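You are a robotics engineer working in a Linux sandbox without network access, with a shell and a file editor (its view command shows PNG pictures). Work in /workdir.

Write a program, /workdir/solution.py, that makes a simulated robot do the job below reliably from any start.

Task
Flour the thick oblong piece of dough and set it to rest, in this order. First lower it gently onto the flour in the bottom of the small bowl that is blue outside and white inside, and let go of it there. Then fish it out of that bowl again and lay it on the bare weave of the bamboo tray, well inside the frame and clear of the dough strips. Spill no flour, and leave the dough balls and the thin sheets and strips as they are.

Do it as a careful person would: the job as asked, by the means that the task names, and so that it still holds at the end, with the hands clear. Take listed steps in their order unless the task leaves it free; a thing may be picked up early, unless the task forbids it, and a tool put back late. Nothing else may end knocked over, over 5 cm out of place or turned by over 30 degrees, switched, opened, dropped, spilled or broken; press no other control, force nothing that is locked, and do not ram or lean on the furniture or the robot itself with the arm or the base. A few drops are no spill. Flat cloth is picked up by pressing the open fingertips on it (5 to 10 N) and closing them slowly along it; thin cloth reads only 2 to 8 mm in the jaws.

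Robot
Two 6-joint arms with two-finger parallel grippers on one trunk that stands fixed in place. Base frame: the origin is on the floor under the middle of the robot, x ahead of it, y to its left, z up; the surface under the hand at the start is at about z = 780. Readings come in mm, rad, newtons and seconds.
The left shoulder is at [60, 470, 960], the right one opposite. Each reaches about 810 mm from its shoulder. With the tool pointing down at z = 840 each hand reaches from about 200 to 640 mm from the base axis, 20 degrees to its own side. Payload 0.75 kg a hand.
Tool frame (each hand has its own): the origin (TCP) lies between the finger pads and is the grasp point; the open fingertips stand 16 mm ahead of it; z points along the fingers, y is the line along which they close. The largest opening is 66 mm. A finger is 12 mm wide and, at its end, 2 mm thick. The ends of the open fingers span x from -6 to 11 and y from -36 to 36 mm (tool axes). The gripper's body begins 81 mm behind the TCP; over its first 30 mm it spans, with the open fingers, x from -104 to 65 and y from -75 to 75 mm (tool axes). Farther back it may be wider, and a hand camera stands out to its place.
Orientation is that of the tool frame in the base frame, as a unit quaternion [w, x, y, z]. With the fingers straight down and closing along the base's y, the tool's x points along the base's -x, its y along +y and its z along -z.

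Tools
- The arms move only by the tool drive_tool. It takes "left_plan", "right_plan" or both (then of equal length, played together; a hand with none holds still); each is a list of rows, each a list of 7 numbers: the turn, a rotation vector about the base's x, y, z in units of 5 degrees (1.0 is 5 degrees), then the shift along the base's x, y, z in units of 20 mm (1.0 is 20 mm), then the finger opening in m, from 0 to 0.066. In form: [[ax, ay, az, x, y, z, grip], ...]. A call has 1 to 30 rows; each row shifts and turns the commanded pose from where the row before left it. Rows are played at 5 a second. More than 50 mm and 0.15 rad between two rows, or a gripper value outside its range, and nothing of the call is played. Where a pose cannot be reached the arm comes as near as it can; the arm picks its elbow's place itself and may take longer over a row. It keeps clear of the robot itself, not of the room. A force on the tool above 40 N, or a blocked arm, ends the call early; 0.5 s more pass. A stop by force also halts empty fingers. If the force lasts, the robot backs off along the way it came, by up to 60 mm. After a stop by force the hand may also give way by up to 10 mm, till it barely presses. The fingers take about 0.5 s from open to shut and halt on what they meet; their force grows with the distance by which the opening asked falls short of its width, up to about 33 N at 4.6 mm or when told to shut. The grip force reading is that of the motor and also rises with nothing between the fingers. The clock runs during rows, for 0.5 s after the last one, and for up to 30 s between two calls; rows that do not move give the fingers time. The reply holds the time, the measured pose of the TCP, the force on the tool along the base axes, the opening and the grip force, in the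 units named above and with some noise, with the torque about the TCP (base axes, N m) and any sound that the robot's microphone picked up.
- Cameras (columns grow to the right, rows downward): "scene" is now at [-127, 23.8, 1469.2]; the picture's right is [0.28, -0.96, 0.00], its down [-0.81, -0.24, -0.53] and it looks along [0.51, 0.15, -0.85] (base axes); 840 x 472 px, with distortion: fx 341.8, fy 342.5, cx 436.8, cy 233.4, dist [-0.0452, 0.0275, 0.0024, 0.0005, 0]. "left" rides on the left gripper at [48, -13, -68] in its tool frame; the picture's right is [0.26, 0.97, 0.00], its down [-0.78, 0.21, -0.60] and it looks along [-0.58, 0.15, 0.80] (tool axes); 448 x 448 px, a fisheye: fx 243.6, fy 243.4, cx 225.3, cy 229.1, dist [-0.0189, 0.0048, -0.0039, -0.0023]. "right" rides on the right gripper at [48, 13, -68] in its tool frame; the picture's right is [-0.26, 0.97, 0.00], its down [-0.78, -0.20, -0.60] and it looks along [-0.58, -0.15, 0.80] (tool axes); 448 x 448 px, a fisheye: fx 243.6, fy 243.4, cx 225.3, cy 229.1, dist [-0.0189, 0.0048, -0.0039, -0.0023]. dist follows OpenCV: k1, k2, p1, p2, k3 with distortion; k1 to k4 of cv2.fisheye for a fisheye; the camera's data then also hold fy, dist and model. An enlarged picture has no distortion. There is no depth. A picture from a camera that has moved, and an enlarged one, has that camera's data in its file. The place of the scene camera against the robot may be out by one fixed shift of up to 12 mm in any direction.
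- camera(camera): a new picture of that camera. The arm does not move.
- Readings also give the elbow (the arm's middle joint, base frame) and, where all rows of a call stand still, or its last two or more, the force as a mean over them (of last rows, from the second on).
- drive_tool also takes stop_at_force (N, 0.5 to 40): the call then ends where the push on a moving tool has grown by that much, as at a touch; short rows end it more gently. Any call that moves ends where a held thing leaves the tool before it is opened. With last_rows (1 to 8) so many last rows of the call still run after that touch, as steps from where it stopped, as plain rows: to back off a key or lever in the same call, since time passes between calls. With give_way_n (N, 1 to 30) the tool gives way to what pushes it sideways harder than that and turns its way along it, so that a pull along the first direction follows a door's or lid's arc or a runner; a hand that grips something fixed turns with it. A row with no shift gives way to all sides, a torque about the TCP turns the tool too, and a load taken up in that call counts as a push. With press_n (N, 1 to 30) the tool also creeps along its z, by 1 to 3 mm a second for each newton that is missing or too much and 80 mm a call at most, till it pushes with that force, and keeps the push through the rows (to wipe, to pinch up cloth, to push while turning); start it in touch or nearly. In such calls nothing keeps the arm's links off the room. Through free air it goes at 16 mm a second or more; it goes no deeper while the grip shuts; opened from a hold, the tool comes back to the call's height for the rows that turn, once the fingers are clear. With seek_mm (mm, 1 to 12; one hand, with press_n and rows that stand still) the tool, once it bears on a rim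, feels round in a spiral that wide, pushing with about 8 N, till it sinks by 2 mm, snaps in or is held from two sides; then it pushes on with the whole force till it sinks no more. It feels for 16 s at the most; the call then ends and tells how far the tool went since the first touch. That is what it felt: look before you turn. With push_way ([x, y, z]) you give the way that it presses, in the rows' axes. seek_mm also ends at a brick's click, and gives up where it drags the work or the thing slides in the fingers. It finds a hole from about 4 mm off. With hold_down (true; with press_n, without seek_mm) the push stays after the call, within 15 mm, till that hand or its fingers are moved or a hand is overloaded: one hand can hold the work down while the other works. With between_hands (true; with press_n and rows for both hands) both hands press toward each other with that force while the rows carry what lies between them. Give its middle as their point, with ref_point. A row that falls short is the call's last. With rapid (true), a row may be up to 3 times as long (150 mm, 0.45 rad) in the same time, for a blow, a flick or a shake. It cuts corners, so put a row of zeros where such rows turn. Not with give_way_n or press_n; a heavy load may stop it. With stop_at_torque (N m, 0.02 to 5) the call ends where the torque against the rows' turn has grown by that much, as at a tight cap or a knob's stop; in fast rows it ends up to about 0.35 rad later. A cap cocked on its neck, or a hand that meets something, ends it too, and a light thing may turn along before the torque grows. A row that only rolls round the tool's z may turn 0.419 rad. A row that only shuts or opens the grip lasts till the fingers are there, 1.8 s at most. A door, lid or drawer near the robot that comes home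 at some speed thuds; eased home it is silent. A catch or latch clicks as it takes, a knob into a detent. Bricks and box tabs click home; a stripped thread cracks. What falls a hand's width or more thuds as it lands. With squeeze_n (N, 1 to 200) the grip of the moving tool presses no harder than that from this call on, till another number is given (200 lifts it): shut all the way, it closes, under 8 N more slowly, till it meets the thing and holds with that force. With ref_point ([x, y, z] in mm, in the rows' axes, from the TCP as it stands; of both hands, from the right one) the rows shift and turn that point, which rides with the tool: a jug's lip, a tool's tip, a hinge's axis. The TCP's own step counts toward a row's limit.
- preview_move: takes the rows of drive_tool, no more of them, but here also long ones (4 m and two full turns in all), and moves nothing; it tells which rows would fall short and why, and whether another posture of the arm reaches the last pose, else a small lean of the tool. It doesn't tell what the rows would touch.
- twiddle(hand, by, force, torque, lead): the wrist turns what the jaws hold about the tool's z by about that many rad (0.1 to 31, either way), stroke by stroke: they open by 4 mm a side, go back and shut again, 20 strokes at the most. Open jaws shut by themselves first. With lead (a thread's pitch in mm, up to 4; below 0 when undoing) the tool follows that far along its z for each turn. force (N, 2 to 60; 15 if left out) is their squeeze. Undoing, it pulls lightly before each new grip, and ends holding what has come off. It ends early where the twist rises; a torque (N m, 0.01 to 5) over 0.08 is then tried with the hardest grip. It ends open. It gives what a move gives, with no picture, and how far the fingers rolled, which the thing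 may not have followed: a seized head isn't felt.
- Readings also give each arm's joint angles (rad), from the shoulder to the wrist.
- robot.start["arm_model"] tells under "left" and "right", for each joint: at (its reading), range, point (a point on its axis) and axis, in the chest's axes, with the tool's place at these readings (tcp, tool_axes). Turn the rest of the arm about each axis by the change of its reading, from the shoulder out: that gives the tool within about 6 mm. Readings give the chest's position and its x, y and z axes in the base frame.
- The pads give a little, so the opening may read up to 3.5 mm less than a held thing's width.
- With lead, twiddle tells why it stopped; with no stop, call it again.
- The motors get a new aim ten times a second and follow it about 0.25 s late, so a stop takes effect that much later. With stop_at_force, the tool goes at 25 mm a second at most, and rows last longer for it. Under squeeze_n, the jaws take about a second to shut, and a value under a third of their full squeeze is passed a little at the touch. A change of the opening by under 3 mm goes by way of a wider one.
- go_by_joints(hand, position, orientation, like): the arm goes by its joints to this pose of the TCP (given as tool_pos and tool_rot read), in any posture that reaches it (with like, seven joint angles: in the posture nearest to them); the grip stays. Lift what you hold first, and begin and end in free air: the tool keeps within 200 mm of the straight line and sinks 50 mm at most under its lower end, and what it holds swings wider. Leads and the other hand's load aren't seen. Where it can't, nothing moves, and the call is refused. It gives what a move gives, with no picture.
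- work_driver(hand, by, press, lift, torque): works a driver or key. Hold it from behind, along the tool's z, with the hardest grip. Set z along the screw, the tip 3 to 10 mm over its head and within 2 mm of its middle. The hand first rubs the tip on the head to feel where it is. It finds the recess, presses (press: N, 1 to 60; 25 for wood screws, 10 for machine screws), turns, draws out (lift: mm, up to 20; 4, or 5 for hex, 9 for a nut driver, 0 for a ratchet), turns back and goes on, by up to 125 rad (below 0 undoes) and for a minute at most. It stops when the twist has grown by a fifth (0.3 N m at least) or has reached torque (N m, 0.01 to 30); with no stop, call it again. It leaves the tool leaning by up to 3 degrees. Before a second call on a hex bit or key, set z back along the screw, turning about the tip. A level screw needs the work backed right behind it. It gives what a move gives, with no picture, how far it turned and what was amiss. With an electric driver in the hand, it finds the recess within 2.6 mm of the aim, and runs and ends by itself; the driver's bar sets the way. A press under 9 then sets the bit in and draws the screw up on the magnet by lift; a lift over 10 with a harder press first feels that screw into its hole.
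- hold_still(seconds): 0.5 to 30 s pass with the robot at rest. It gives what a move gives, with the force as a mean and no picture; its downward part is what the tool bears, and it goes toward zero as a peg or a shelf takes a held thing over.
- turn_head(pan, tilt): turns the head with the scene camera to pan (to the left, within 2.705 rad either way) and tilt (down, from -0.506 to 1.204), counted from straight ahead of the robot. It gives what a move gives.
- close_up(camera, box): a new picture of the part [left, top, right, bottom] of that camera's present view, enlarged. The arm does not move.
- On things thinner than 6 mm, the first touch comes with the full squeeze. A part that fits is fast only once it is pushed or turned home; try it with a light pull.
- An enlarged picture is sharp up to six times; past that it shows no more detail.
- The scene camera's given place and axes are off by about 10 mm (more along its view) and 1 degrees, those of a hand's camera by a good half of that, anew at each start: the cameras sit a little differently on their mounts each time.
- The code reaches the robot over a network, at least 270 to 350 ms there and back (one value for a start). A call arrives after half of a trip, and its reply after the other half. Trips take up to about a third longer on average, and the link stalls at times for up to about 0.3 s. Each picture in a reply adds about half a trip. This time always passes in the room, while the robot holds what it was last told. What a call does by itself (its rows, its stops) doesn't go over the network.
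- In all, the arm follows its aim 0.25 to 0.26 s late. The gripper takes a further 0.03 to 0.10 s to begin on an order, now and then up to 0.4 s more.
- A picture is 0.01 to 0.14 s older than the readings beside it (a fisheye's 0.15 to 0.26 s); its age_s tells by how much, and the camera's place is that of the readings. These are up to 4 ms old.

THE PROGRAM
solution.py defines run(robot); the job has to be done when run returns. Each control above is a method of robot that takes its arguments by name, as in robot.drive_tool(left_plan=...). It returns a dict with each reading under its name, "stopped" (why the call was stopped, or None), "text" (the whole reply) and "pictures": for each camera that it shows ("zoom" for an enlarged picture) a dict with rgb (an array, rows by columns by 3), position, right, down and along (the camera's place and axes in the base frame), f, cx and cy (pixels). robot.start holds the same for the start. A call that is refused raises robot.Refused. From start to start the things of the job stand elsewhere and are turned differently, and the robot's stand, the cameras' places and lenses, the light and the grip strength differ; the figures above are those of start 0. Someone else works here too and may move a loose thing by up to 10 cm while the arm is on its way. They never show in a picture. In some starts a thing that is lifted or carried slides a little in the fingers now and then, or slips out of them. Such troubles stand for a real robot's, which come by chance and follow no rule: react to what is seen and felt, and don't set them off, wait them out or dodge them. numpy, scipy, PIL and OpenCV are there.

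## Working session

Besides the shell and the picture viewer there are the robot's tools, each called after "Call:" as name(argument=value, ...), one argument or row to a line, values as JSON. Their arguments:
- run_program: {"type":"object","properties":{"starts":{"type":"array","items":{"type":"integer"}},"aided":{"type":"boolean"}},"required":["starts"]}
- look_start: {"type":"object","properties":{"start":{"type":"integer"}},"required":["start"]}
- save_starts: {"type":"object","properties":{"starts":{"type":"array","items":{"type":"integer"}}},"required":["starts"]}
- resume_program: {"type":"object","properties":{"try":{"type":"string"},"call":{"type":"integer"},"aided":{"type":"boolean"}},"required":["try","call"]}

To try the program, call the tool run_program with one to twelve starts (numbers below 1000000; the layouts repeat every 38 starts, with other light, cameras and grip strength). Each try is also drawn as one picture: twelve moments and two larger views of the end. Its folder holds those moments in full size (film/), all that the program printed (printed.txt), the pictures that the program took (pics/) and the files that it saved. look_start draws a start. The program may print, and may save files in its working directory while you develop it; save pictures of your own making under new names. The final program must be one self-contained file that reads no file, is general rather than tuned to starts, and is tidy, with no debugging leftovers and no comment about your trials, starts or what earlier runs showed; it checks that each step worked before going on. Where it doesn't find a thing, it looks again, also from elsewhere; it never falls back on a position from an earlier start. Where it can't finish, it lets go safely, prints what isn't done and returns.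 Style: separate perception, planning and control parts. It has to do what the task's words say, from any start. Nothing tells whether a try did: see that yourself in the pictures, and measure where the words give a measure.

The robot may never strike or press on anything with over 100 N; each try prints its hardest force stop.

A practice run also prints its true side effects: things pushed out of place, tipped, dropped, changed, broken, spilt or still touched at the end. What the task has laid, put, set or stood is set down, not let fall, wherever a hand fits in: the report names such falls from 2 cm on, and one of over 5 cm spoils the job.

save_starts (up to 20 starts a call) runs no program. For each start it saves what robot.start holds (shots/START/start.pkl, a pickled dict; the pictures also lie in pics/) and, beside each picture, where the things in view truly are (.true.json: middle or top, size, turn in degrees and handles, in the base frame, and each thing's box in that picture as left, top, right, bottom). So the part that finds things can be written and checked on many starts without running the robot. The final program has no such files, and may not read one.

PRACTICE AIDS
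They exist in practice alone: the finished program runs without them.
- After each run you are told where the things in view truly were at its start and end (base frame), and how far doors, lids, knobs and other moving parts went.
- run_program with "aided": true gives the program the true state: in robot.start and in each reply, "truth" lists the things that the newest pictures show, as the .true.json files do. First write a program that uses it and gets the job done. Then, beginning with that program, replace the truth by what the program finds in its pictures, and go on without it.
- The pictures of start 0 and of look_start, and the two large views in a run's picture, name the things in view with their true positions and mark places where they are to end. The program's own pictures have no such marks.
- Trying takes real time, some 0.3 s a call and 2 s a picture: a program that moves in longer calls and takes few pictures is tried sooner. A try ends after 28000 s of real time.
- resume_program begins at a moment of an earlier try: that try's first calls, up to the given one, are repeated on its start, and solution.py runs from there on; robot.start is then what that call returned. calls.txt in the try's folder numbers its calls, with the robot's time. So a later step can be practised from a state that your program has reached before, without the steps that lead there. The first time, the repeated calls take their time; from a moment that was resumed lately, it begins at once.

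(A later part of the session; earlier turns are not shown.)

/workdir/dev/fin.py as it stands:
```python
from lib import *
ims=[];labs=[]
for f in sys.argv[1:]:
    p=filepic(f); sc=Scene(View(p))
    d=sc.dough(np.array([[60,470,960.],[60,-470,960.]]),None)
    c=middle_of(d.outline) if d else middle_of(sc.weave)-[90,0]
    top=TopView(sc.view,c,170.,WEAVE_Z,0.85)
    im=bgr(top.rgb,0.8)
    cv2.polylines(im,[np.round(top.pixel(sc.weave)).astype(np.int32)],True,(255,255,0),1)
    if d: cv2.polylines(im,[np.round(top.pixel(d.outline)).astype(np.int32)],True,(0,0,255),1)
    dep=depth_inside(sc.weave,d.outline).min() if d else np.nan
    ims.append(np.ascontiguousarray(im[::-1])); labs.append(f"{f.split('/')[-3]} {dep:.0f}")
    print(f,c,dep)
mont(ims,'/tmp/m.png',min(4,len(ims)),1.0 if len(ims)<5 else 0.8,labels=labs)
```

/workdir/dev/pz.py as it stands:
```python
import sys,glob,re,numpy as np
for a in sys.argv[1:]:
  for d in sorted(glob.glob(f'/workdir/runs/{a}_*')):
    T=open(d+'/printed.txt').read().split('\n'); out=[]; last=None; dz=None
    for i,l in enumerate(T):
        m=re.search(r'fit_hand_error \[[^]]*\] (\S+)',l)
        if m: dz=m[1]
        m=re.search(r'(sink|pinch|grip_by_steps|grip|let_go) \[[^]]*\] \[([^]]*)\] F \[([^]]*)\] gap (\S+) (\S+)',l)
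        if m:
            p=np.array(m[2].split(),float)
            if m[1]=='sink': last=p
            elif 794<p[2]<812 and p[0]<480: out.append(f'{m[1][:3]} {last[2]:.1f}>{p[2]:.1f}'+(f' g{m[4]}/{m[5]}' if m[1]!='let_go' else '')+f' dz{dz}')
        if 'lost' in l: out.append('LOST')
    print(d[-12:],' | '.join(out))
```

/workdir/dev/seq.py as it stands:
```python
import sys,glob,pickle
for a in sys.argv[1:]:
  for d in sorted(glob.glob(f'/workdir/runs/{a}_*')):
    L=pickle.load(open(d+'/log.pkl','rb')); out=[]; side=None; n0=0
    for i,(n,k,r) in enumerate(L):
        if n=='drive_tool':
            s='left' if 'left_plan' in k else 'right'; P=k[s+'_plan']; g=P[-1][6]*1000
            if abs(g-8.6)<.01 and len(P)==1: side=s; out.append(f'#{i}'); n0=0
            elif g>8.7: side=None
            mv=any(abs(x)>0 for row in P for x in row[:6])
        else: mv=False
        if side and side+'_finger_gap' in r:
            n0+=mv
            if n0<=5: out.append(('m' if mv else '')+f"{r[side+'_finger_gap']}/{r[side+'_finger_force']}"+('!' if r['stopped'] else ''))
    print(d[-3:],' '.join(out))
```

Call:
run_program(
  starts=[356,360,370,375,382,385,323,324,325,326,327,328],
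)

```text
start 356: the program ran to its end; ended at 259 s after 138 calls; force stops 0; side effects: none; picture: runs/134_start356/film.png
truly, at the start (base frame, mm): flattened dough piece middle [427.0, -265.0, 784.0]; cereal bowl middle [361.0, -108.0, 814.0], turned 54.0 degrees; bamboo tray middle [730.0, 373.0, 796.0], turned -90.0 degrees; floury dough bowl middle [608.0, 8.0, 827.0], turned -90.0 degrees; dough lump middle [616.0, 24.0, 827.0]; purple spatula middle [522.0, -346.0, 784.0], turned -151.0 degrees
truly, at the end (base frame, mm): flattened dough piece middle [662.0, 416.0, 798.0]; cereal bowl middle [361.0, -108.0, 814.0], turned 54.0 degrees; bamboo tray middle [730.0, 373.0, 796.0], turned -90.0 degrees; pasta machine crank middle [503.0, -545.0, 871.0], turned to -0.0 degrees (shut 0.0, open 360.0); plain roller middle [566.0, -598.0, 880.0], turned to -0.0 degrees (shut 0.0, open 360.0); left wide noodle roller middle [563.0, -649.0, 887.0], turned to 0.0 degrees (shut 0.0, open 360.0); right wide noodle roller middle [562.0, -666.0, 887.0], turned to 0.0 degrees (shut 0.0, open 360.0); left fine noodle roller middle [561.0, -685.0, 887.0], turned to 0.0 degrees (shut 0.0, open 360.0); right fine noodle roller middle [560.0, -702.0, 887.0], turned to 0.0 degrees (shut 0.0, open 360.0); thickness dial middle [668.0, -586.0, 880.0], turned to 45.0 degrees (shut 0.0, open 270.0); purple spatula middle [522.0, -346.0, 784.0], turned -151.0 degrees
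truly, parts that move: pasta machine crank turns from 0 (shut) to 360 (open) degrees: -0 at the start, -0 to -0 on the way, -0 at the end; plain roller turns from 0 (shut) to 360 (open) degrees: -0 at the start, -0 to -0 on the way, -0 at the end; right wide noodle roller turns from 0 (shut) to 360 (open) degrees: 0 at the start, 0 to 0 on the way, 0 at the end; left fine noodle roller turns from 0 (shut) to 360 (open) degrees: 0 at the start, 0 to 0 on the way, 0 at the end; right fine noodle roller turns from 0 (shut) to 360 (open) degrees: 0 at the start, 0 to 0 on the way, 0 at the end; thickness dial turns from 0 (shut) to 270 (open) degrees: 45 at the start, 45 to 45 on the way, 45 at the end; left wide noodle roller turns from 0 (shut) to 360 (open) degrees: 0 at the start, 0 to 0 on the way, 0 at the end

start 360: the program ran to its end; ended at 205 s after 106 calls; force stops 0; side effects: none; picture: runs/134_start360/film.png
truly, at the start (base frame, mm): flattened dough piece middle [427.0, -215.0, 784.0]; cereal bowl middle [284.0, 14.0, 814.0], turned -42.0 degrees; bamboo tray middle [730.0, 422.0, 796.0], turned -90.0 degrees; floury dough bowl middle [608.0, 58.0, 827.0], turned -90.0 degrees; dough lump middle [616.0, 74.0, 827.0]; purple spatula middle [522.0, -296.0, 784.0], turned -151.0 degrees
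truly, at the end (base frame, mm): flattened dough piece middle [673.0, 462.0, 800.0]; cereal bowl middle [284.0, 14.0, 814.0], turned -42.0 degrees; bamboo tray middle [730.0, 422.0, 796.0], turned -90.0 degrees; pasta machine crank middle [503.0, -495.0, 871.0], turned to -0.0 degrees (shut 0.0, open 360.0); left wide noodle roller middle [563.0, -600.0, 887.0], turned to 0.0 degrees (shut 0.0, open 360.0); right wide noodle roller middle [562.0, -617.0, 887.0], turned to 0.0 degrees (shut 0.0, open 360.0); plain roller middle [566.0, -548.0, 880.0], turned to -0.0 degrees (shut 0.0, open 360.0); left fine noodle roller middle [561.0, -635.0, 887.0], turned to 0.0 degrees (shut 0.0, open 360.0); right fine noodle roller middle [560.0, -652.0, 887.0], turned to 0.0 degrees (shut 0.0, open 360.0); thickness dial middle [668.0, -536.0, 880.0], turned to 45.0 degrees (shut 0.0, open 270.0)
truly, parts that move: pasta machine crank turns from 0 (shut) to 360 (open) degrees: -0 at the start, -0 to -0 on the way, -0 at the end; right wide noodle roller turns from 0 (shut) to 360 (open) degrees: 0 at the start, 0 to 0 on the way, 0 at the end; plain roller turns from 0 (shut) to 360 (open) degrees: -0 at the start, -0 to -0 on the way, -0 at the end; right fine noodle roller turns from 0 (shut) to 360 (open) degrees: 0 at the start, 0 to 0 on the way, 0 at the end; thickness dial turns from 0 (shut) to 270 (open) degrees: 45 at the start, 45 to 45 on the way, 45 at the end; left wide noodle roller turns from 0 (shut) to 360 (open) degrees: 0 at the start, 0 to 0 on the way, 0 at the end; left fine noodle roller turns from 0 (shut) to 360 (open) degrees: 0 at the start, 0 to 0 on the way, 0 at the end

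start 370: the program ran to its end; ended at 197 s after 106 calls; force stops 0; side effects: none; picture: runs/134_start370/film.png
truly, at the start (base frame, mm): flattened dough piece middle [477.0, -215.0, 784.0]; cereal bowl middle [356.0, -31.0, 814.0], turned -36.0 degrees; bamboo tray middle [738.0, 454.0, 796.0], turned 83.0 degrees
truly, at the end (base frame, mm): flattened dough piece middle [614.0, 392.0, 798.0]; cereal bowl middle [356.0, -31.0, 814.0], turned -36.0 degrees; bamboo tray middle [738.0, 454.0, 796.0], turned 83.0 degrees; pasta machine crank middle [553.0, -495.0, 871.0], turned to -0.0 degrees (shut 0.0, open 360.0); left wide noodle roller middle [613.0, -599.0, 887.0], turned to 0.0 degrees (shut 0.0, open 360.0); right wide noodle roller middle [612.0, -616.0, 887.0], turned to 0.0 degrees (shut 0.0, open 360.0); plain roller middle [616.0, -548.0, 880.0], turned to -0.0 degrees (shut 0.0, open 360.0); left fine noodle roller middle [611.0, -635.0, 887.0], turned to 0.0 degrees (shut 0.0, open 360.0); right fine noodle roller middle [610.0, -652.0, 887.0], turned to 0.0 degrees (shut 0.0, open 360.0); rested dough strip middle [615.0, 573.0, 791.0], its own corners [[687.0, 550.0, 790.0], [690.0, 576.0, 790.0], [543.0, 596.0, 790.0], [540.0, 570.0, 790.0]], 100% lying open; rested dough strip middle [609.0, 498.0, 791.0], its own corners [[685.0, 472.0, 790.0], [689.0, 499.0, 791.0], [533.0, 522.0, 791.0], [529.0, 496.0, 791.0]], 100% lying open; rested dough strip middle [625.0, 534.0, 791.0], its own corners [[711.0, 508.0, 790.0], [714.0, 539.0, 791.0], [539.0, 559.0, 791.0], [535.0, 528.0, 791.0]], 100% lying open; rested dough strip middle [631.0, 610.0, 791.0], its own corners [[710.0, 581.0, 791.0], [714.0, 610.0,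 791.0], [551.0, 637.0, 790.0], [547.0, 609.0, 791.0]], 100% lying open
truly, parts that move: pasta machine crank turns from 0 (shut) to 360 (open) degrees: -0 at the start, -0 to -0 on the way, -0 at the end; left wide noodle roller turns from 0 (shut) to 360 (open) degrees: 0 at the start, 0 to 0 on the way, 0 at the end; right wide noodle roller turns from 0 (shut) to 360 (open) degrees: 0 at the start, 0 to 0 on the way, 0 at the end; plain roller turns from 0 (shut) to 360 (open) degrees: -0 at the start, -0 to -0 on the way, -0 at the end; right fine noodle roller turns from 0 (shut) to 360 (open) degrees: 0 at the start, 0 to 0 on the way, 0 at the end; thickness dial turns from 0 (shut) to 270 (open) degrees: 45 at the start, 45 to 45 on the way, 45 at the end; left fine noodle roller turns from 0 (shut) to 360 (open) degrees: 0 at the start, 0 to 0 on the way, 0 at the end

start 375: the program ran to its end; ended at 255 s after 140 calls; force stops 0; side effects: none; picture: runs/134_start375/film.png
truly, at the start (base frame, mm): flattened dough piece middle [427.0, -215.0, 784.0]; cereal bowl middle [364.0, 120.0, 814.0], turned -69.0 degrees; bamboo tray middle [730.0, 422.0, 796.0], turned -90.0 degrees; floury dough bowl middle [608.0, 58.0, 827.0], turned -90.0 degrees; dough lump middle [616.0, 74.0, 827.0]; purple spatula middle [522.0, -296.0, 784.0], turned -151.0 degrees
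truly, at the end (base frame, mm): flattened dough piece middle [668.0, 466.0, 799.0]; cereal bowl middle [364.0, 120.0, 814.0], turned -69.0 degrees; bamboo tray middle [730.0, 422.0, 796.0], turned -90.0 degrees; pasta machine crank middle [503.0, -495.0, 871.0], turned to -0.0 degrees (shut 0.0, open 360.0); left wide noodle roller middle [563.0, -600.0, 887.0], turned to 0.0 degrees (shut 0.0, open 360.0); right wide noodle roller middle [562.0, -617.0, 887.0], turned to 0.0 degrees (shut 0.0, open 360.0); plain roller middle [566.0, -548.0, 880.0], turned to -0.0 degrees (shut 0.0, open 360.0); left fine noodle roller middle [561.0, -635.0, 887.0], turned to 0.0 degrees (shut 0.0, open 360.0); right fine noodle roller middle [560.0, -652.0, 887.0], turned to 0.0 degrees (shut 0.0, open 360.0); thickness dial middle [668.0, -536.0, 880.0], turned to 45.0 degrees (shut 0.0, open 270.0)
truly, parts that move: pasta machine crank turns from 0 (shut) to 360 (open) degrees: -0 at the start, -0 to -0 on the way, -0 at the end; thickness dial turns from 0 (shut) to 270 (open) degrees: 45 at the start, 45 to 45 on the way, 45 at the end; left wide noodle roller turns from 0 (shut) to 360 (open) degrees: 0 at the start, 0 to 0 on the way, 0 at the end; right wide noodle roller turns from 0 (shut) to 360 (open) degrees: 0 at the start, 0 to 0 on the way, 0 at the end; plain roller turns from 0 (shut) to 360 (open) degrees: -0 at the start, -0 to -0 on the way, -0 at the end; right fine noodle roller turns from 0 (shut) to 360 (open) degrees: 0 at the start, 0 to 0 on the way, 0 at the end; left fine noodle roller turns from 0 (shut) to 360 (open) degrees: 0 at the start, 0 to 0 on the way, 0 at the end

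start 382: the program ran to its end; ended at 212 s after 111 calls; force stops 0; side effects: none; picture: runs/134_start382/film.png
truly, at the start (base frame, mm): flattened dough piece middle [427.0, -265.0, 784.0]; cereal bowl middle [328.0, -4.0, 814.0], turned -60.0 degrees; bamboo tray middle [730.0, 373.0, 796.0], turned -90.0 degrees; floury dough bowl middle [608.0, 8.0, 827.0], turned -90.0 degrees; purple spatula middle [522.0, -346.0, 784.0], turned -151.0 degrees; dough lump middle [616.0, 24.0, 827.0]
truly, at the end (base frame, mm): flattened dough piece middle [667.0, 399.0, 796.0]; cereal bowl middle [328.0, -4.0, 814.0], turned -60.0 degrees; bamboo tray middle [730.0, 373.0, 796.0], turned -90.0 degrees; pasta machine crank middle [503.0, -545.0, 871.0], turned to -0.0 degrees (shut 0.0, open 360.0); plain roller middle [566.0, -598.0, 880.0], turned to -0.0 degrees (shut 0.0, open 360.0); left wide noodle roller middle [563.0, -649.0, 887.0], turned to 0.0 degrees (shut 0.0, open 360.0); right wide noodle roller middle [562.0, -666.0, 887.0], turned to 0.0 degrees (shut 0.0, open 360.0); left fine noodle roller middle [561.0, -685.0, 887.0], turned to 0.0 degrees (shut 0.0, open 360.0); right fine noodle roller middle [560.0, -702.0, 887.0], turned to 0.0 degrees (shut 0.0, open 360.0); thickness dial middle [668.0, -586.0, 880.0], turned to 45.0 degrees (shut 0.0, open 270.0); purple spatula middle [522.0, -346.0, 784.0], turned -151.0 degrees
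truly, parts that move: pasta machine crank turns from 0 (shut) to 360 (open) degrees: -0 at the start, -0 to -0 on the way, -0 at the end; plain roller turns from 0 (shut) to 360 (open) degrees: -0 at the start, -0 to -0 on the way, -0 at the end; right wide noodle roller turns from 0 (shut) to 360 (open) degrees: 0 at the start, 0 to 0 on the way, 0 at the end; left fine noodle roller turns from 0 (shut) to 360 (open) degrees: 0 at the start, 0 to 0 on the way, 0 at the end; left wide noodle roller turns from 0 (shut) to 360 (open) degrees: 0 at the start, 0 to 0 on the way, 0 at the end; right fine noodle roller turns from 0 (shut) to 360 (open) degrees: 0 at the start, 0 to 0 on the way, 0 at the end; thickness dial turns from 0 (shut) to 270 (open) degrees: 45 at the start, 45 to 45 on the way, 45 at the end

start 385: the program ran to its end; ended at 193 s after 102 calls; force stops 0; side effects: none; picture: runs/134_start385/film.png
truly, at the start (base frame, mm): flattened dough piece middle [477.0, -215.0, 784.0]; cereal bowl middle [325.0, -41.0, 814.0], turned -148.0 degrees; bamboo tray middle [775.0, 445.0, 796.0], turned 93.0 degrees; purple spatula middle [572.0, -296.0, 784.0], turned -151.0 degrees; floury dough bowl middle [658.0, 58.0, 827.0], turned -90.0 degrees; dough lump middle [666.0, 74.0, 827.0]
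truly, at the end (base frame, mm): flattened dough piece middle [670.0, 359.0, 799.0]; cereal bowl middle [325.0, -41.0, 814.0], turned -148.0 degrees; bamboo tray middle [775.0, 445.0, 796.0], turned 93.0 degrees; pasta machine crank middle [553.0, -495.0, 871.0], turned to -0.0 degrees (shut 0.0, open 360.0); left wide noodle roller middle [613.0, -599.0, 887.0], turned to 0.0 degrees (shut 0.0, open 360.0); right wide noodle roller middle [612.0, -616.0, 887.0], turned to 0.0 degrees (shut 0.0, open 360.0); plain roller middle [616.0, -548.0, 880.0], turned to -0.0 degrees (shut 0.0, open 360.0); left fine noodle roller middle [611.0, -635.0, 887.0], turned to 0.0 degrees (shut 0.0, open 360.0); right fine noodle roller middle [610.0, -652.0, 887.0], turned to 0.0 degrees (shut 0.0, open 360.0); rested dough strip middle [632.0, 540.0, 791.0], its own corners [[707.0, 530.0, 791.0], [705.0, 556.0, 790.0], [557.0, 549.0, 790.0], [559.0, 523.0, 790.0]], 100% lying open; rested dough strip middle [641.0, 578.0, 791.0], its own corners [[724.0, 565.0, 791.0], [723.0, 594.0, 791.0], [557.0, 591.0, 790.0], [558.0, 562.0, 791.0]], 100% lying open
truly, parts that move: pasta machine crank turns from 0 (shut) to 360 (open) degrees: -0 at the start, -0 to -0 on the way, -0 at the end; right wide noodle roller turns from 0 (shut) to 360 (open) degrees: 0 at the start, 0 to 0 on the way, 0 at the end; plain roller turns from 0 (shut) to 360 (open) degrees: -0 at the start, -0 to -0 on the way, -0 at the end; left fine noodle roller turns from 0 (shut) to 360 (open) degrees: 0 at the start, 0 to 0 on the way, 0 at the end; right fine noodle roller turns from 0 (shut) to 360 (open) degrees: 0 at the start, 0 to 0 on the way, 0 at the end; thickness dial turns from 0 (shut) to 270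 (open) degrees: 45 at the start, 45 to 45 on the way, 45 at the end; left wide noodle roller turns from 0 (shut) to 360 (open) degrees: 0 at the start, 0 to 0 on the way, 0 at the end

start 323: the program ran to its end; ended at 267 s after 141 calls; force stops 0; side effects: none; picture: runs/134_start323/film.png
truly, at the start (base frame, mm): flattened dough piece middle [477.0, -265.0, 784.0]; cereal bowl middle [436.0, -109.0, 814.0], turned -1.0 degrees; bamboo tray middle [780.0, 372.0, 796.0], turned -90.0 degrees; floury dough bowl middle [658.0, 8.0, 827.0], turned -90.0 degrees; dough lump middle [666.0, 24.0, 827.0]
truly, at the end (base frame, mm): flattened dough piece middle [688.0, 445.0, 797.0]; cereal bowl middle [436.0, -109.0, 814.0], turned -1.0 degrees; bamboo tray middle [780.0, 372.0, 796.0], turned -90.0 degrees; pasta machine crank middle [553.0, -545.0, 871.0], turned to -0.0 degrees (shut 0.0, open 360.0); plain roller middle [616.0, -598.0, 880.0], turned to -0.0 degrees (shut 0.0, open 360.0); left wide noodle roller middle [613.0, -650.0, 887.0], turned to 0.0 degrees (shut 0.0, open 360.0); right wide noodle roller middle [612.0, -667.0, 887.0], turned to 0.0 degrees (shut 0.0, open 360.0); left fine noodle roller middle [611.0, -685.0, 887.0], turned to 0.0 degrees (shut 0.0, open 360.0); right fine noodle roller middle [610.0, -702.0, 887.0], turned to 0.0 degrees (shut 0.0, open 360.0)
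truly, parts that move: pasta machine crank turns from 0 (shut) to 360 (open) degrees: -0 at the start, -0 to -0 on the way, -0 at the end; plain roller turns from 0 (shut) to 360 (open) degrees: -0 at the start, -0 to -0 on the way, -0 at the end; right wide noodle roller turns from 0 (shut) to 360 (open) degrees: 0 at the start, 0 to 0 on the way, 0 at the end; right fine noodle roller turns from 0 (shut) to 360 (open) degrees: 0 at the start, 0 to 0 on the way, 0 at the end; thickness dial turns from 0 (shut) to 270 (open) degrees: 45 at the start, 45 to 45 on the way, 45 at the end; kitchen scale tare button slides from 0 (shut) to 2 (open) mm: -0 at the start, -0 to -0 on the way, -0 at the end; left wide noodle roller turns from 0 (shut) to 360 (open) degrees: 0 at the start, 0 to 0 on the way, 0 at the end; left fine noodle roller turns from 0 (shut) to 360 (open) degrees: 0 at the start, 0 to 0 on the way, 0 at the end

start 324: the program ran to its end; ended at 198 s after 104 calls; force stops 0; side effects: none; picture: runs/134_start324/film.png
truly, at the start (base frame, mm): flattened dough piece middle [427.0, -215.0, 784.0]; cereal bowl middle [301.0, 7.0, 814.0], turned -88.0 degrees; bamboo tray middle [745.0, 433.0, 796.0], turned 95.0 degrees; floury dough bowl middle [608.0, 58.0, 827.0], turned -90.0 degrees; dough lump middle [616.0, 74.0, 827.0]; purple spatula middle [522.0, -296.0, 784.0], turned -151.0 degrees
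truly, at the end (base frame, mm): flattened dough piece middle [651.0, 345.0, 797.0]; cereal bowl middle [301.0, 7.0, 814.0], turned -88.0 degrees; bamboo tray middle [745.0, 433.0, 796.0], turned 95.0 degrees; pasta machine crank middle [503.0, -495.0, 871.0], turned to -0.0 degrees (shut 0.0, open 360.0); left wide noodle roller middle [563.0, -600.0, 887.0], turned to 0.0 degrees (shut 0.0, open 360.0); right wide noodle roller middle [562.0, -617.0, 887.0], turned to 0.0 degrees (shut 0.0, open 360.0); plain roller middle [566.0, -548.0, 880.0], turned to -0.0 degrees (shut 0.0, open 360.0); left fine noodle roller middle [561.0, -635.0, 887.0], turned to 0.0 degrees (shut 0.0, open 360.0); right fine noodle roller middle [560.0, -652.0, 887.0], turned to 0.0 degrees (shut 0.0, open 360.0); thickness dial middle [668.0, -536.0, 880.0], turned to 45.0 degrees (shut 0.0, open 270.0); rested dough strip middle [599.0, 524.0, 791.0], its own corners [[675.0, 516.0, 790.0], [672.0, 542.0, 790.0], [524.0, 530.0, 790.0], [527.0, 505.0, 790.0]], 100% lying open; rested dough strip middle [607.0, 562.0, 791.0], its own corners [[691.0, 551.0, 791.0], [689.0, 580.0, 791.0], [524.0, 573.0, 790.0], [525.0, 544.0, 791.0]], 100% lying open; rested dough strip middle [618.0, 487.0, 791.0], its own corners [[707.0, 480.0, 790.0], [704.0, 511.0, 791.0], [528.0, 493.0, 791.0], [532.0, 462.0, 791.0]], 100% lying open; rested dough strip middle [610.0, 448.0, 791.0], its own corners [[690.0, 439.0, 790.0], [688.0, 466.0, 791.0], [530.0, 456.0, 791.0], [532.0, 430.0, 791.0]], 100% lying open
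truly, parts that move: pasta machine crank turns from 0 (shut) to 360 (open) degrees: -0 at the start, -0 to -0 on the way, -0 at the end; left wide noodle roller turns from 0 (shut) to 360 (open) degrees: 0 at the start, 0 to 0 on the way, 0 at the end; right wide noodle roller turns from 0 (shut) to 360 (open) degrees: 0 at the start, 0 to 0 on the way, 0 at the end; plain roller turns from 0 (shut) to 360 (open) degrees: -0 at the start, -0 to -0 on the way, -0 at the end; right fine noodle roller turns from 0 (shut) to 360 (open) degrees: 0 at the start, 0 to 0 on the way, 0 at the end; left fine noodle roller turns from 0 (shut) to 360 (open) degrees: 0 at the start, 0 to 0 on the way, 0 at the end; thickness dial turns from 0 (shut) to 270 (open) degrees: 45 at the start, 45 to 45 on the way, 45 at the end

start 325: the program ran to its end; ended at 208 s after 102 calls; force stops 0; side effects: none; picture: runs/134_start325/film.png
truly, at the start (base frame, mm): flattened dough piece middle [427.0, -215.0, 784.0]; cereal bowl middle [285.0, -27.0, 814.0], turned -70.0 degrees; bamboo tray middle [700.0, 452.0, 796.0], turned 92.0 degrees; purple spatula middle [522.0, -296.0, 784.0], turned -151.0 degrees; floury dough bowl middle [608.0, 58.0, 827.0], turned -90.0 degrees; dough lump middle [616.0, 74.0, 827.0]; pasta machine crank middle [503.0, -495.0, 871.0], turned to -0.0 degrees (shut 0.0, open 360.0)
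truly, at the end (base frame, mm): flattened dough piece middle [628.0, 374.0, 798.0]; cereal bowl middle [285.0, -27.0, 814.0], turned -70.0 degrees; bamboo tray middle [700.0, 452.0, 796.0], turned 92.0 degrees; pasta machine crank middle [503.0, -495.0, 871.0], turned to -0.0 degrees (shut 0.0, open 360.0); left wide noodle roller middle [563.0, -599.0, 887.0], turned to 0.0 degrees (shut 0.0, open 360.0); right wide noodle roller middle [562.0, -616.0, 887.0], turned to 0.0 degrees (shut 0.0, open 360.0); plain roller middle [566.0, -548.0, 880.0], turned to -0.0 degrees (shut 0.0, open 360.0); left fine noodle roller middle [561.0, -635.0, 887.0], turned to 0.0 degrees (shut 0.0, open 360.0); right fine noodle roller middle [560.0, -652.0, 887.0], turned to 0.0 degrees (shut 0.0, open 360.0); rested dough strip middle [559.0, 550.0, 791.0], its own corners [[634.0, 539.0, 790.0], [633.0, 564.0, 790.0], [484.0, 560.0, 790.0], [485.0, 534.0, 790.0]], 100% lying open; rested dough strip middle [569.0, 588.0, 791.0], its own corners [[652.0, 573.0, 791.0], [651.0, 602.0, 791.0], [486.0, 602.0, 790.0], [486.0, 573.0, 791.0]], 100% lying open; rested dough strip middle [566.0, 474.0, 791.0], its own corners [[645.0, 461.0, 790.0], [644.0, 488.0, 791.0], [486.0, 486.0, 791.0], [487.0, 459.0, 791.0]], 100% lying open; rested dough strip middle [575.0, 512.0, 791.0], its own corners [[665.0, 501.0, 790.0], [663.0, 532.0, 791.0], [486.0, 523.0, 791.0], [488.0, 492.0, 791.0]], 100% lying open; thickness dial middle [668.0, -536.0, 880.0], turned to 45.0 degrees (shut 0.0, open 270.0)
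truly, parts that move: pasta machine crank turns from 0 (shut) to 360 (open) degrees: -0 at the start, -0 to -0 on the way, -0 at the end; left wide noodle roller turns from 0 (shut) to 360 (open) degrees: 0 at the start, 0 to 0 on the way, 0 at the end; right wide noodle roller turns from 0 (shut) to 360 (open) degrees: 0 at the start, 0 to 0 on the way, 0 at the end; plain roller turns from 0 (shut) to 360 (open) degrees: -0 at the start, -0 to -0 on the way, -0 at the end; right fine noodle roller turns from 0 (shut) to 360 (open) degrees: 0 at the start, 0 to 0 on the way, 0 at the end; thickness dial turns from 0 (shut) to 270 (open) degrees: 45 at the start, 45 to 45 on the way, 45 at the end; left fine noodle roller turns from 0 (shut) to 360 (open) degrees: 0 at the start, 0 to 0 on the way, 0 at the end

start 326: the program ran to its end; ended at 201 s after 101 calls; force stops 0; side effects: none; picture: runs/134_start326/film.png
truly, at the start (base frame, mm): flattened dough piece middle [427.0, -215.0, 784.0]; cereal bowl middle [277.0, 59.0, 814.0], turned 2.0 degrees; bamboo tray middle [731.0, 456.0, 796.0], turned 86.0 degrees; floury dough bowl middle [608.0, 58.0, 827.0], turned -90.0 degrees; dough lump middle [616.0, 74.0, 827.0]; purple spatula middle [522.0, -296.0, 784.0], turned -151.0 degrees
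truly, at the end (base frame, mm): flattened dough piece middle [636.0, 378.0, 797.0]; cereal bowl middle [277.0, 59.0, 814.0], turned 2.0 degrees; bamboo tray middle [731.0, 456.0, 796.0], turned 86.0 degrees; pasta machine crank middle [503.0, -495.0, 871.0], turned to -0.0 degrees (shut 0.0, open 360.0); left wide noodle roller middle [563.0, -600.0, 887.0], turned to 0.0 degrees (shut 0.0, open 360.0); right wide noodle roller middle [562.0, -617.0, 887.0], turned to 0.0 degrees (shut 0.0, open 360.0); left fine noodle roller middle [561.0, -635.0, 887.0], turned to 0.0 degrees (shut 0.0, open 360.0); plain roller middle [566.0, -548.0, 880.0], turned to -0.0 degrees (shut 0.0, open 360.0); right fine noodle roller middle [560.0, -652.0, 887.0], turned to 0.0 degrees (shut 0.0, open 360.0); thickness dial middle [668.0, -536.0, 880.0], turned to 45.0 degrees (shut 0.0, open 270.0); rested dough strip middle [601.0, 567.0, 791.0], its own corners [[674.0, 549.0, 790.0], [676.0, 575.0, 790.0], [527.0, 585.0, 790.0], [526.0, 559.0, 790.0]], 100% lying open; rested dough strip middle [600.0, 491.0, 791.0], its own corners [[677.0, 470.0, 790.0], [679.0, 497.0, 791.0], [522.0, 511.0, 791.0], [520.0, 484.0, 791.0]], 100% lying open; rested dough strip middle [613.0, 528.0, 791.0], its own corners [[701.0, 508.0, 790.0], [702.0, 539.0, 791.0], [525.0, 548.0, 791.0], [524.0, 517.0, 791.0]], 100% lying open; rested dough strip middle [614.0, 605.0, 791.0], its own corners [[695.0, 581.0, 791.0], [698.0, 610.0, 791.0], [533.0, 627.0, 790.0], [530.0, 598.0, 791.0]], 100% lying open
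truly, parts that move: pasta machine crank turns from 0 (shut) to 360 (open) degrees: -0 at the start, -0 to -0 on the way, -0 at the end; left wide noodle roller turns from 0 (shut) to 360 (open) degrees: 0 at the start, 0 to 0 on the way, 0 at the end; right wide noodle roller turns from 0 (shut) to 360 (open) degrees: 0 at the start, 0 to 0 on the way, 0 at the end; left fine noodle roller turns from 0 (shut) to 360 (open) degrees: 0 at the start, 0 to 0 on the way, 0 at the end; plain roller turns from 0 (shut) to 360 (open) degrees: -0 at the start, -0 to -0 on the way, -0 at the end; right fine noodle roller turns from 0 (shut) to 360 (open) degrees: 0 at the start, 0 to 0 on the way, 0 at the end; thickness dial turns from 0 (shut) to 270 (open) degrees: 45 at the start, 45 to 45 on the way, 45 at the end

start 327: the program ran to its end; ended at 205 s after 108 calls; force stops 0; side effects: none; picture: runs/134_start327/film.png
truly, at the start (base frame, mm): flattened dough piece middle [427.0, -215.0, 784.0]; cereal bowl middle [310.0, -8.0, 814.0], turned -112.0 degrees; bamboo tray middle [719.0, 419.0, 796.0], turned -87.0 degrees; dough lump middle [616.0, 74.0, 827.0]; floury dough bowl middle [608.0, 58.0, 827.0], turned -90.0 degrees; purple spatula middle [522.0, -296.0, 784.0], turned -151.0 degrees; pasta machine crank middle [503.0, -495.0, 871.0], turned to -0.0 degrees (shut 0.0, open 360.0)
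truly, at the end (base frame, mm): flattened dough piece middle [655.0, 456.0, 798.0]; cereal bowl middle [310.0, -8.0, 814.0], turned -112.0 degrees; bamboo tray middle [719.0, 419.0, 796.0], turned -87.0 degrees; pasta machine crank middle [503.0, -495.0, 871.0], turned to -0.0 degrees (shut 0.0, open 360.0); left wide noodle roller middle [563.0, -599.0, 887.0], turned to 0.0 degrees (shut 0.0, open 360.0); right wide noodle roller middle [562.0, -616.0, 887.0], turned to 0.0 degrees (shut 0.0, open 360.0); plain roller middle [566.0, -548.0, 880.0], turned to -0.0 degrees (shut 0.0, open 360.0); left fine noodle roller middle [561.0, -635.0, 887.0], turned to 0.0 degrees (shut 0.0, open 360.0); right fine noodle roller middle [560.0, -652.0, 887.0], turned to 0.0 degrees (shut 0.0, open 360.0); thickness dial middle [668.0, -536.0, 880.0], turned to 45.0 degrees (shut 0.0, open 270.0)
truly, parts that move: pasta machine crank turns from 0 (shut) to 360 (open) degrees: -0 at the start, -0 to -0 on the way, -0 at the end; plain roller turns from 0 (shut) to 360 (open) degrees: -0 at the start, -0 to -0 on the way, -0 at the end; left wide noodle roller turns from 0 (shut) to 360 (open) degrees: 0 at the start, 0 to 0 on the way, 0 at the end; right wide noodle roller turns from 0 (shut) to 360 (open) degrees: 0 at the start, 0 to 0 on the way, 0 at the end; left fine noodle roller turns from 0 (shut) to 360 (open) degrees: 0 at the start, 0 to 0 on the way, 0 at the end; right fine noodle roller turns from 0 (shut) to 360 (open) degrees: 0 at the start, 0 to 0 on the way, 0 at the end; thickness dial turns from 0 (shut) to 270 (open) degrees: 45 at the start, 45 to 45 on the way, 45 at the end

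start 328: the program ran to its end; ended at 255 s after 132 calls; force stops 0; side effects: none; picture: runs/134_start328/film.png
truly, at the start (base frame, mm): flattened dough piece middle [427.0, -215.0, 784.0]; cereal bowl middle [376.0, 146.0, 814.0], turned -96.0 degrees; bamboo tray middle [730.0, 423.0, 796.0], turned -90.0 degrees; floury dough bowl middle [608.0, 58.0, 827.0], turned -90.0 degrees; dough lump middle [616.0, 74.0, 827.0]; purple spatula middle [522.0, -296.0, 784.0], turned -151.0 degrees
truly, at the end (base frame, mm): flattened dough piece middle [658.0, 468.0, 798.0]; cereal bowl middle [376.0, 146.0, 814.0], turned -96.0 degrees; bamboo tray middle [730.0, 423.0, 796.0], turned -90.0 degrees; pasta machine crank middle [503.0, -495.0, 871.0], turned to -0.0 degrees (shut 0.0, open 360.0); left wide noodle roller middle [563.0, -599.0, 887.0], turned to 0.0 degrees (shut 0.0, open 360.0); right wide noodle roller middle [562.0, -616.0, 887.0], turned to 0.0 degrees (shut 0.0, open 360.0); plain roller middle [566.0, -548.0, 880.0], turned to -0.0 degrees (shut 0.0, open 360.0); left fine noodle roller middle [561.0, -635.0, 887.0], turned to 0.0 degrees (shut 0.0, open 360.0); right fine noodle roller middle [560.0, -652.0, 887.0], turned to 0.0 degrees (shut 0.0, open 360.0); thickness dial middle [668.0, -536.0, 880.0], turned to 45.0 degrees (shut 0.0, open 270.0)
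truly, parts that move: pasta machine crank turns from 0 (shut) to 360 (open) degrees: -0 at the start, -0 to -0 on the way, -0 at the end; plain roller turns from 0 (shut) to 360 (open) degrees: -0 at the start, -0 to -0 on the way, -0 at the end; left wide noodle roller turns from 0 (shut) to 360 (open) degrees: 0 at the start, 0 to 0 on the way, 0 at the end; right wide noodle roller turns from 0 (shut) to 360 (open) degrees: 0 at the start, 0 to 0 on the way, 0 at the end; left fine noodle roller turns from 0 (shut) to 360 (open) degrees: 0 at the start, 0 to 0 on the way, 0 at the end; right fine noodle roller turns from 0 (shut) to 360 (open) degrees: 0 at the start, 0 to 0 on the way, 0 at the end; thickness dial turns from 0 (shut) to 270 (open) degrees: 45 at the start, 45 to 45 on the way, 45 at the end
```

```bash
cd /workdir/dev; grep -H -E "Looking|Not done" ../runs/134_*/printed.txt | cut -c1-260; python seq.py 134; python pz.py 134; cp -r ../src /tmp/src_134
```

```text
323 #71 7.2/3.2 5.6/3.3 5.6/2.9 5.5/3.9 m5.5/3.4 m5.4/3.0 m5.4/3.0 m5.4/2.2 m5.4/3.3
324 #84 9.0/1.1 6.1/1.6! 4.6/2.6 4.6/2.7 4.6/2.7 m4.6/2.2 m4.6/2.2 m4.6/1.9 m4.6/1.8 m4.6/1.4
325 #82 8.0/0.5 4.6/3.5 4.6/3.1 4.6/3.4 m4.6/3.7 m4.6/3.8 m4.6/3.0! 4.6/3.2 m4.6/3.3 m4.6/2.7
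326 #81 8.6/1.2 5.6/0.6! 4.6/1.3 4.7/1.8 4.7/1.6 m4.7/1.5 m4.7/1.8 m4.7/1.8 m4.7/1.4 m4.7/1.2
327 #89 8.5/2.9 5.0/4.2 5.0/3.9 5.0/4.1 m5.0/3.3 m5.0/3.9 m4.7/3.5 m4.7/3.7 m4.7/3.6
328 #114 8.7/0.9 4.8/2.3! 4.8/2.1 4.8/2.1 4.8/2.7 m4.8/2.5 m4.8/2.2 m4.8/2.7 m4.8/2.2 m4.8/2.0
356 #82 7.0/2.7 5.3/0.9! 4.5/1.0 4.6/1.8 4.6/2.0 m4.6/1.2 m4.6/1.5 m4.6/1.3 m4.6/1.5 m4.6/1.3 #121 8.5/0.1 4.7/3.4 4.9/3.4 4.9/3.0 m4.6/3.3 m4.6/2.9 m4.6/3.1 m4.5/2.4 m4.5/3.1
360 #86 5.7/7.4 4.7/4.2 4.7/4.4 4.8/3.7 m4.8/4.4 m4.8/4.1 m4.8/4.2 m4.8/3.6 m4.8/4.3
370 #87 8.5/2.1 5.8/2.1! 5.8/2.3 5.8/2.9 5.8/2.9 m5.8/2.1 m5.8/2.8 m5.8/2.0 m5.8/1.6 m5.8/2.0
375 #119 8.7/1.4 6.0/1.9! 5.2/2.1 5.2/2.4 5.2/2.5 m5.2/2.6 m5.2/2.5 m5.2/2.4 m5.2/1.6 m5.2/2.0
382 #92 8.3/0.6 5.1/1.6 5.1/1.5 5.1/1.5 m5.1/1.5 m5.1/1.6 m5.1/0.8 m5.1/1.1 m5.1/1.6
385 #83 7.7/2.1 4.8/4.4 4.8/3.6 4.8/3.9 m4.8/3.9 m4.8/3.6 m4.8/4.0 m4.7/3.5 m4.7/3.5
134_start323 let 802.9>802.9 dz-0.4 | pin 802.9>799.2 g5.5/3.9 dz-0.4
134_start324 let 802.8>799.8 dz0.3 | pin 803.7>799.6 g4.6/2.7 dz-0.4
134_start325 let 803.6>801.2 dz0.9 | pin 803.1>797.4 g4.6/3.4 dz-5.0
134_start326 let 803.6>800.1 dz1.5 | pin 803.5>800.9 g4.7/1.6 dz0.6
134_start327 let 803.3>799.8 dz-0.8 | pin 803.6>799.1 g5.0/4.1 dz3.4
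134_start328 let 803.6>801.6 dz-0.5 | pin 802.5>799.9 g4.8/2.7 dz-0.5
134_start356 let 803.3>802.9 dz-0.9 | pin 803.2>799.4 g4.6/2.0 dz0.1
134_start360 let 803.5>799.3 dz1.6 | pin 803.2>798.4 g4.8/3.7 dz1.5
134_start370 let 803.3>801.8 dz3.9 | pin 802.2>797.7 g5.8/2.9 dz-1.2
134_start375 let 803.9>801.2 dz2.8 | pin 803.1>800.2 g5.2/2.5 dz2.8
134_start382 let 802.9>799.9 dz0.9 | pin 803.1>798.9 g5.1/1.5 dz-0.7
134_start385 let 803.9>801.1 dz2.2 | pin 801.3>797.5 g4.8/3.9 dz1.4
```

```bash
cd /workdir/dev; python fin.py $(for d in ../runs/134_* ../runs/124_*; do ls $d/pics/*_zoom.png | tail -1; done) 2>&1 | cut -c1-160
```

```text
../runs/134_start323/pics/171_zoom.png [710.93 455.5 ] 67.02641776417991
../runs/134_start324/pics/129_zoom.png [642.04 368.65] 45.534521923530185
../runs/134_start325/pics/127_zoom.png [653.22 399.27] 52.3450093132096
../runs/134_start326/pics/126_zoom.png [673.12 389.58] 44.79063490965222
../runs/134_start327/pics/133_zoom.png [669.12 442.36] 76.02631123499285
../runs/134_start328/pics/160_zoom.png [678.23 483.79] 84.87638069569178
../runs/134_start356/pics/166_zoom.png [664.09 403.54] 77.17512552629896
../runs/134_start360/pics/131_zoom.png [671.98 457.98] 71.02112361825881
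../runs/134_start370/pics/131_zoom.png [600.54 384.91] 44.932629307337315
../runs/134_start375/pics/169_zoom.png [653.33 429.68] 75.47184905645283
../runs/134_start382/pics/137_zoom.png [680.88 394.81] 71.55417527999327
../runs/134_start385/pics/127_zoom.png [654.04 346.49] 46.60542429557414
../runs/124_start319/pics/133_zoom.png [697.44 443.24] 72.24956747275377
../runs/124_start320/pics/131_zoom.png [646.38 436.73] 69.77105417004964
../runs/124_start321/pics/129_zoom.png [713.72 485.28] 68.64513963219005
../runs/124_start322/pics/156_zoom.png [646.82 442.92] 69.9714227381436
../runs/124_start332/pics/130_zoom.png [633.88 438.41] 52.15361924162119
../runs/124_start337/pics/160_zoom.png [700.47 404.03] 63.56099432828282
../runs/124_start342/pics/160_zoom.png [663.88 525.33] 68.0
../runs/124_start344/pics/124_zoom.png [651.84 409.12] 73.43023900274328
../runs/124_start347/pics/127_zoom.png [684.22 354.59] 42.096286408385886
../runs/124_start348/pics/166_zoom.png [700.05 475.65] 78.89233169326408
../runs/124_start350/pics/163_zoom.png [673.01 471.36] 57.35735618074851
../runs/124_start351/pics/146_zoom.png [674.15 425.94] 82.68010643437755
```

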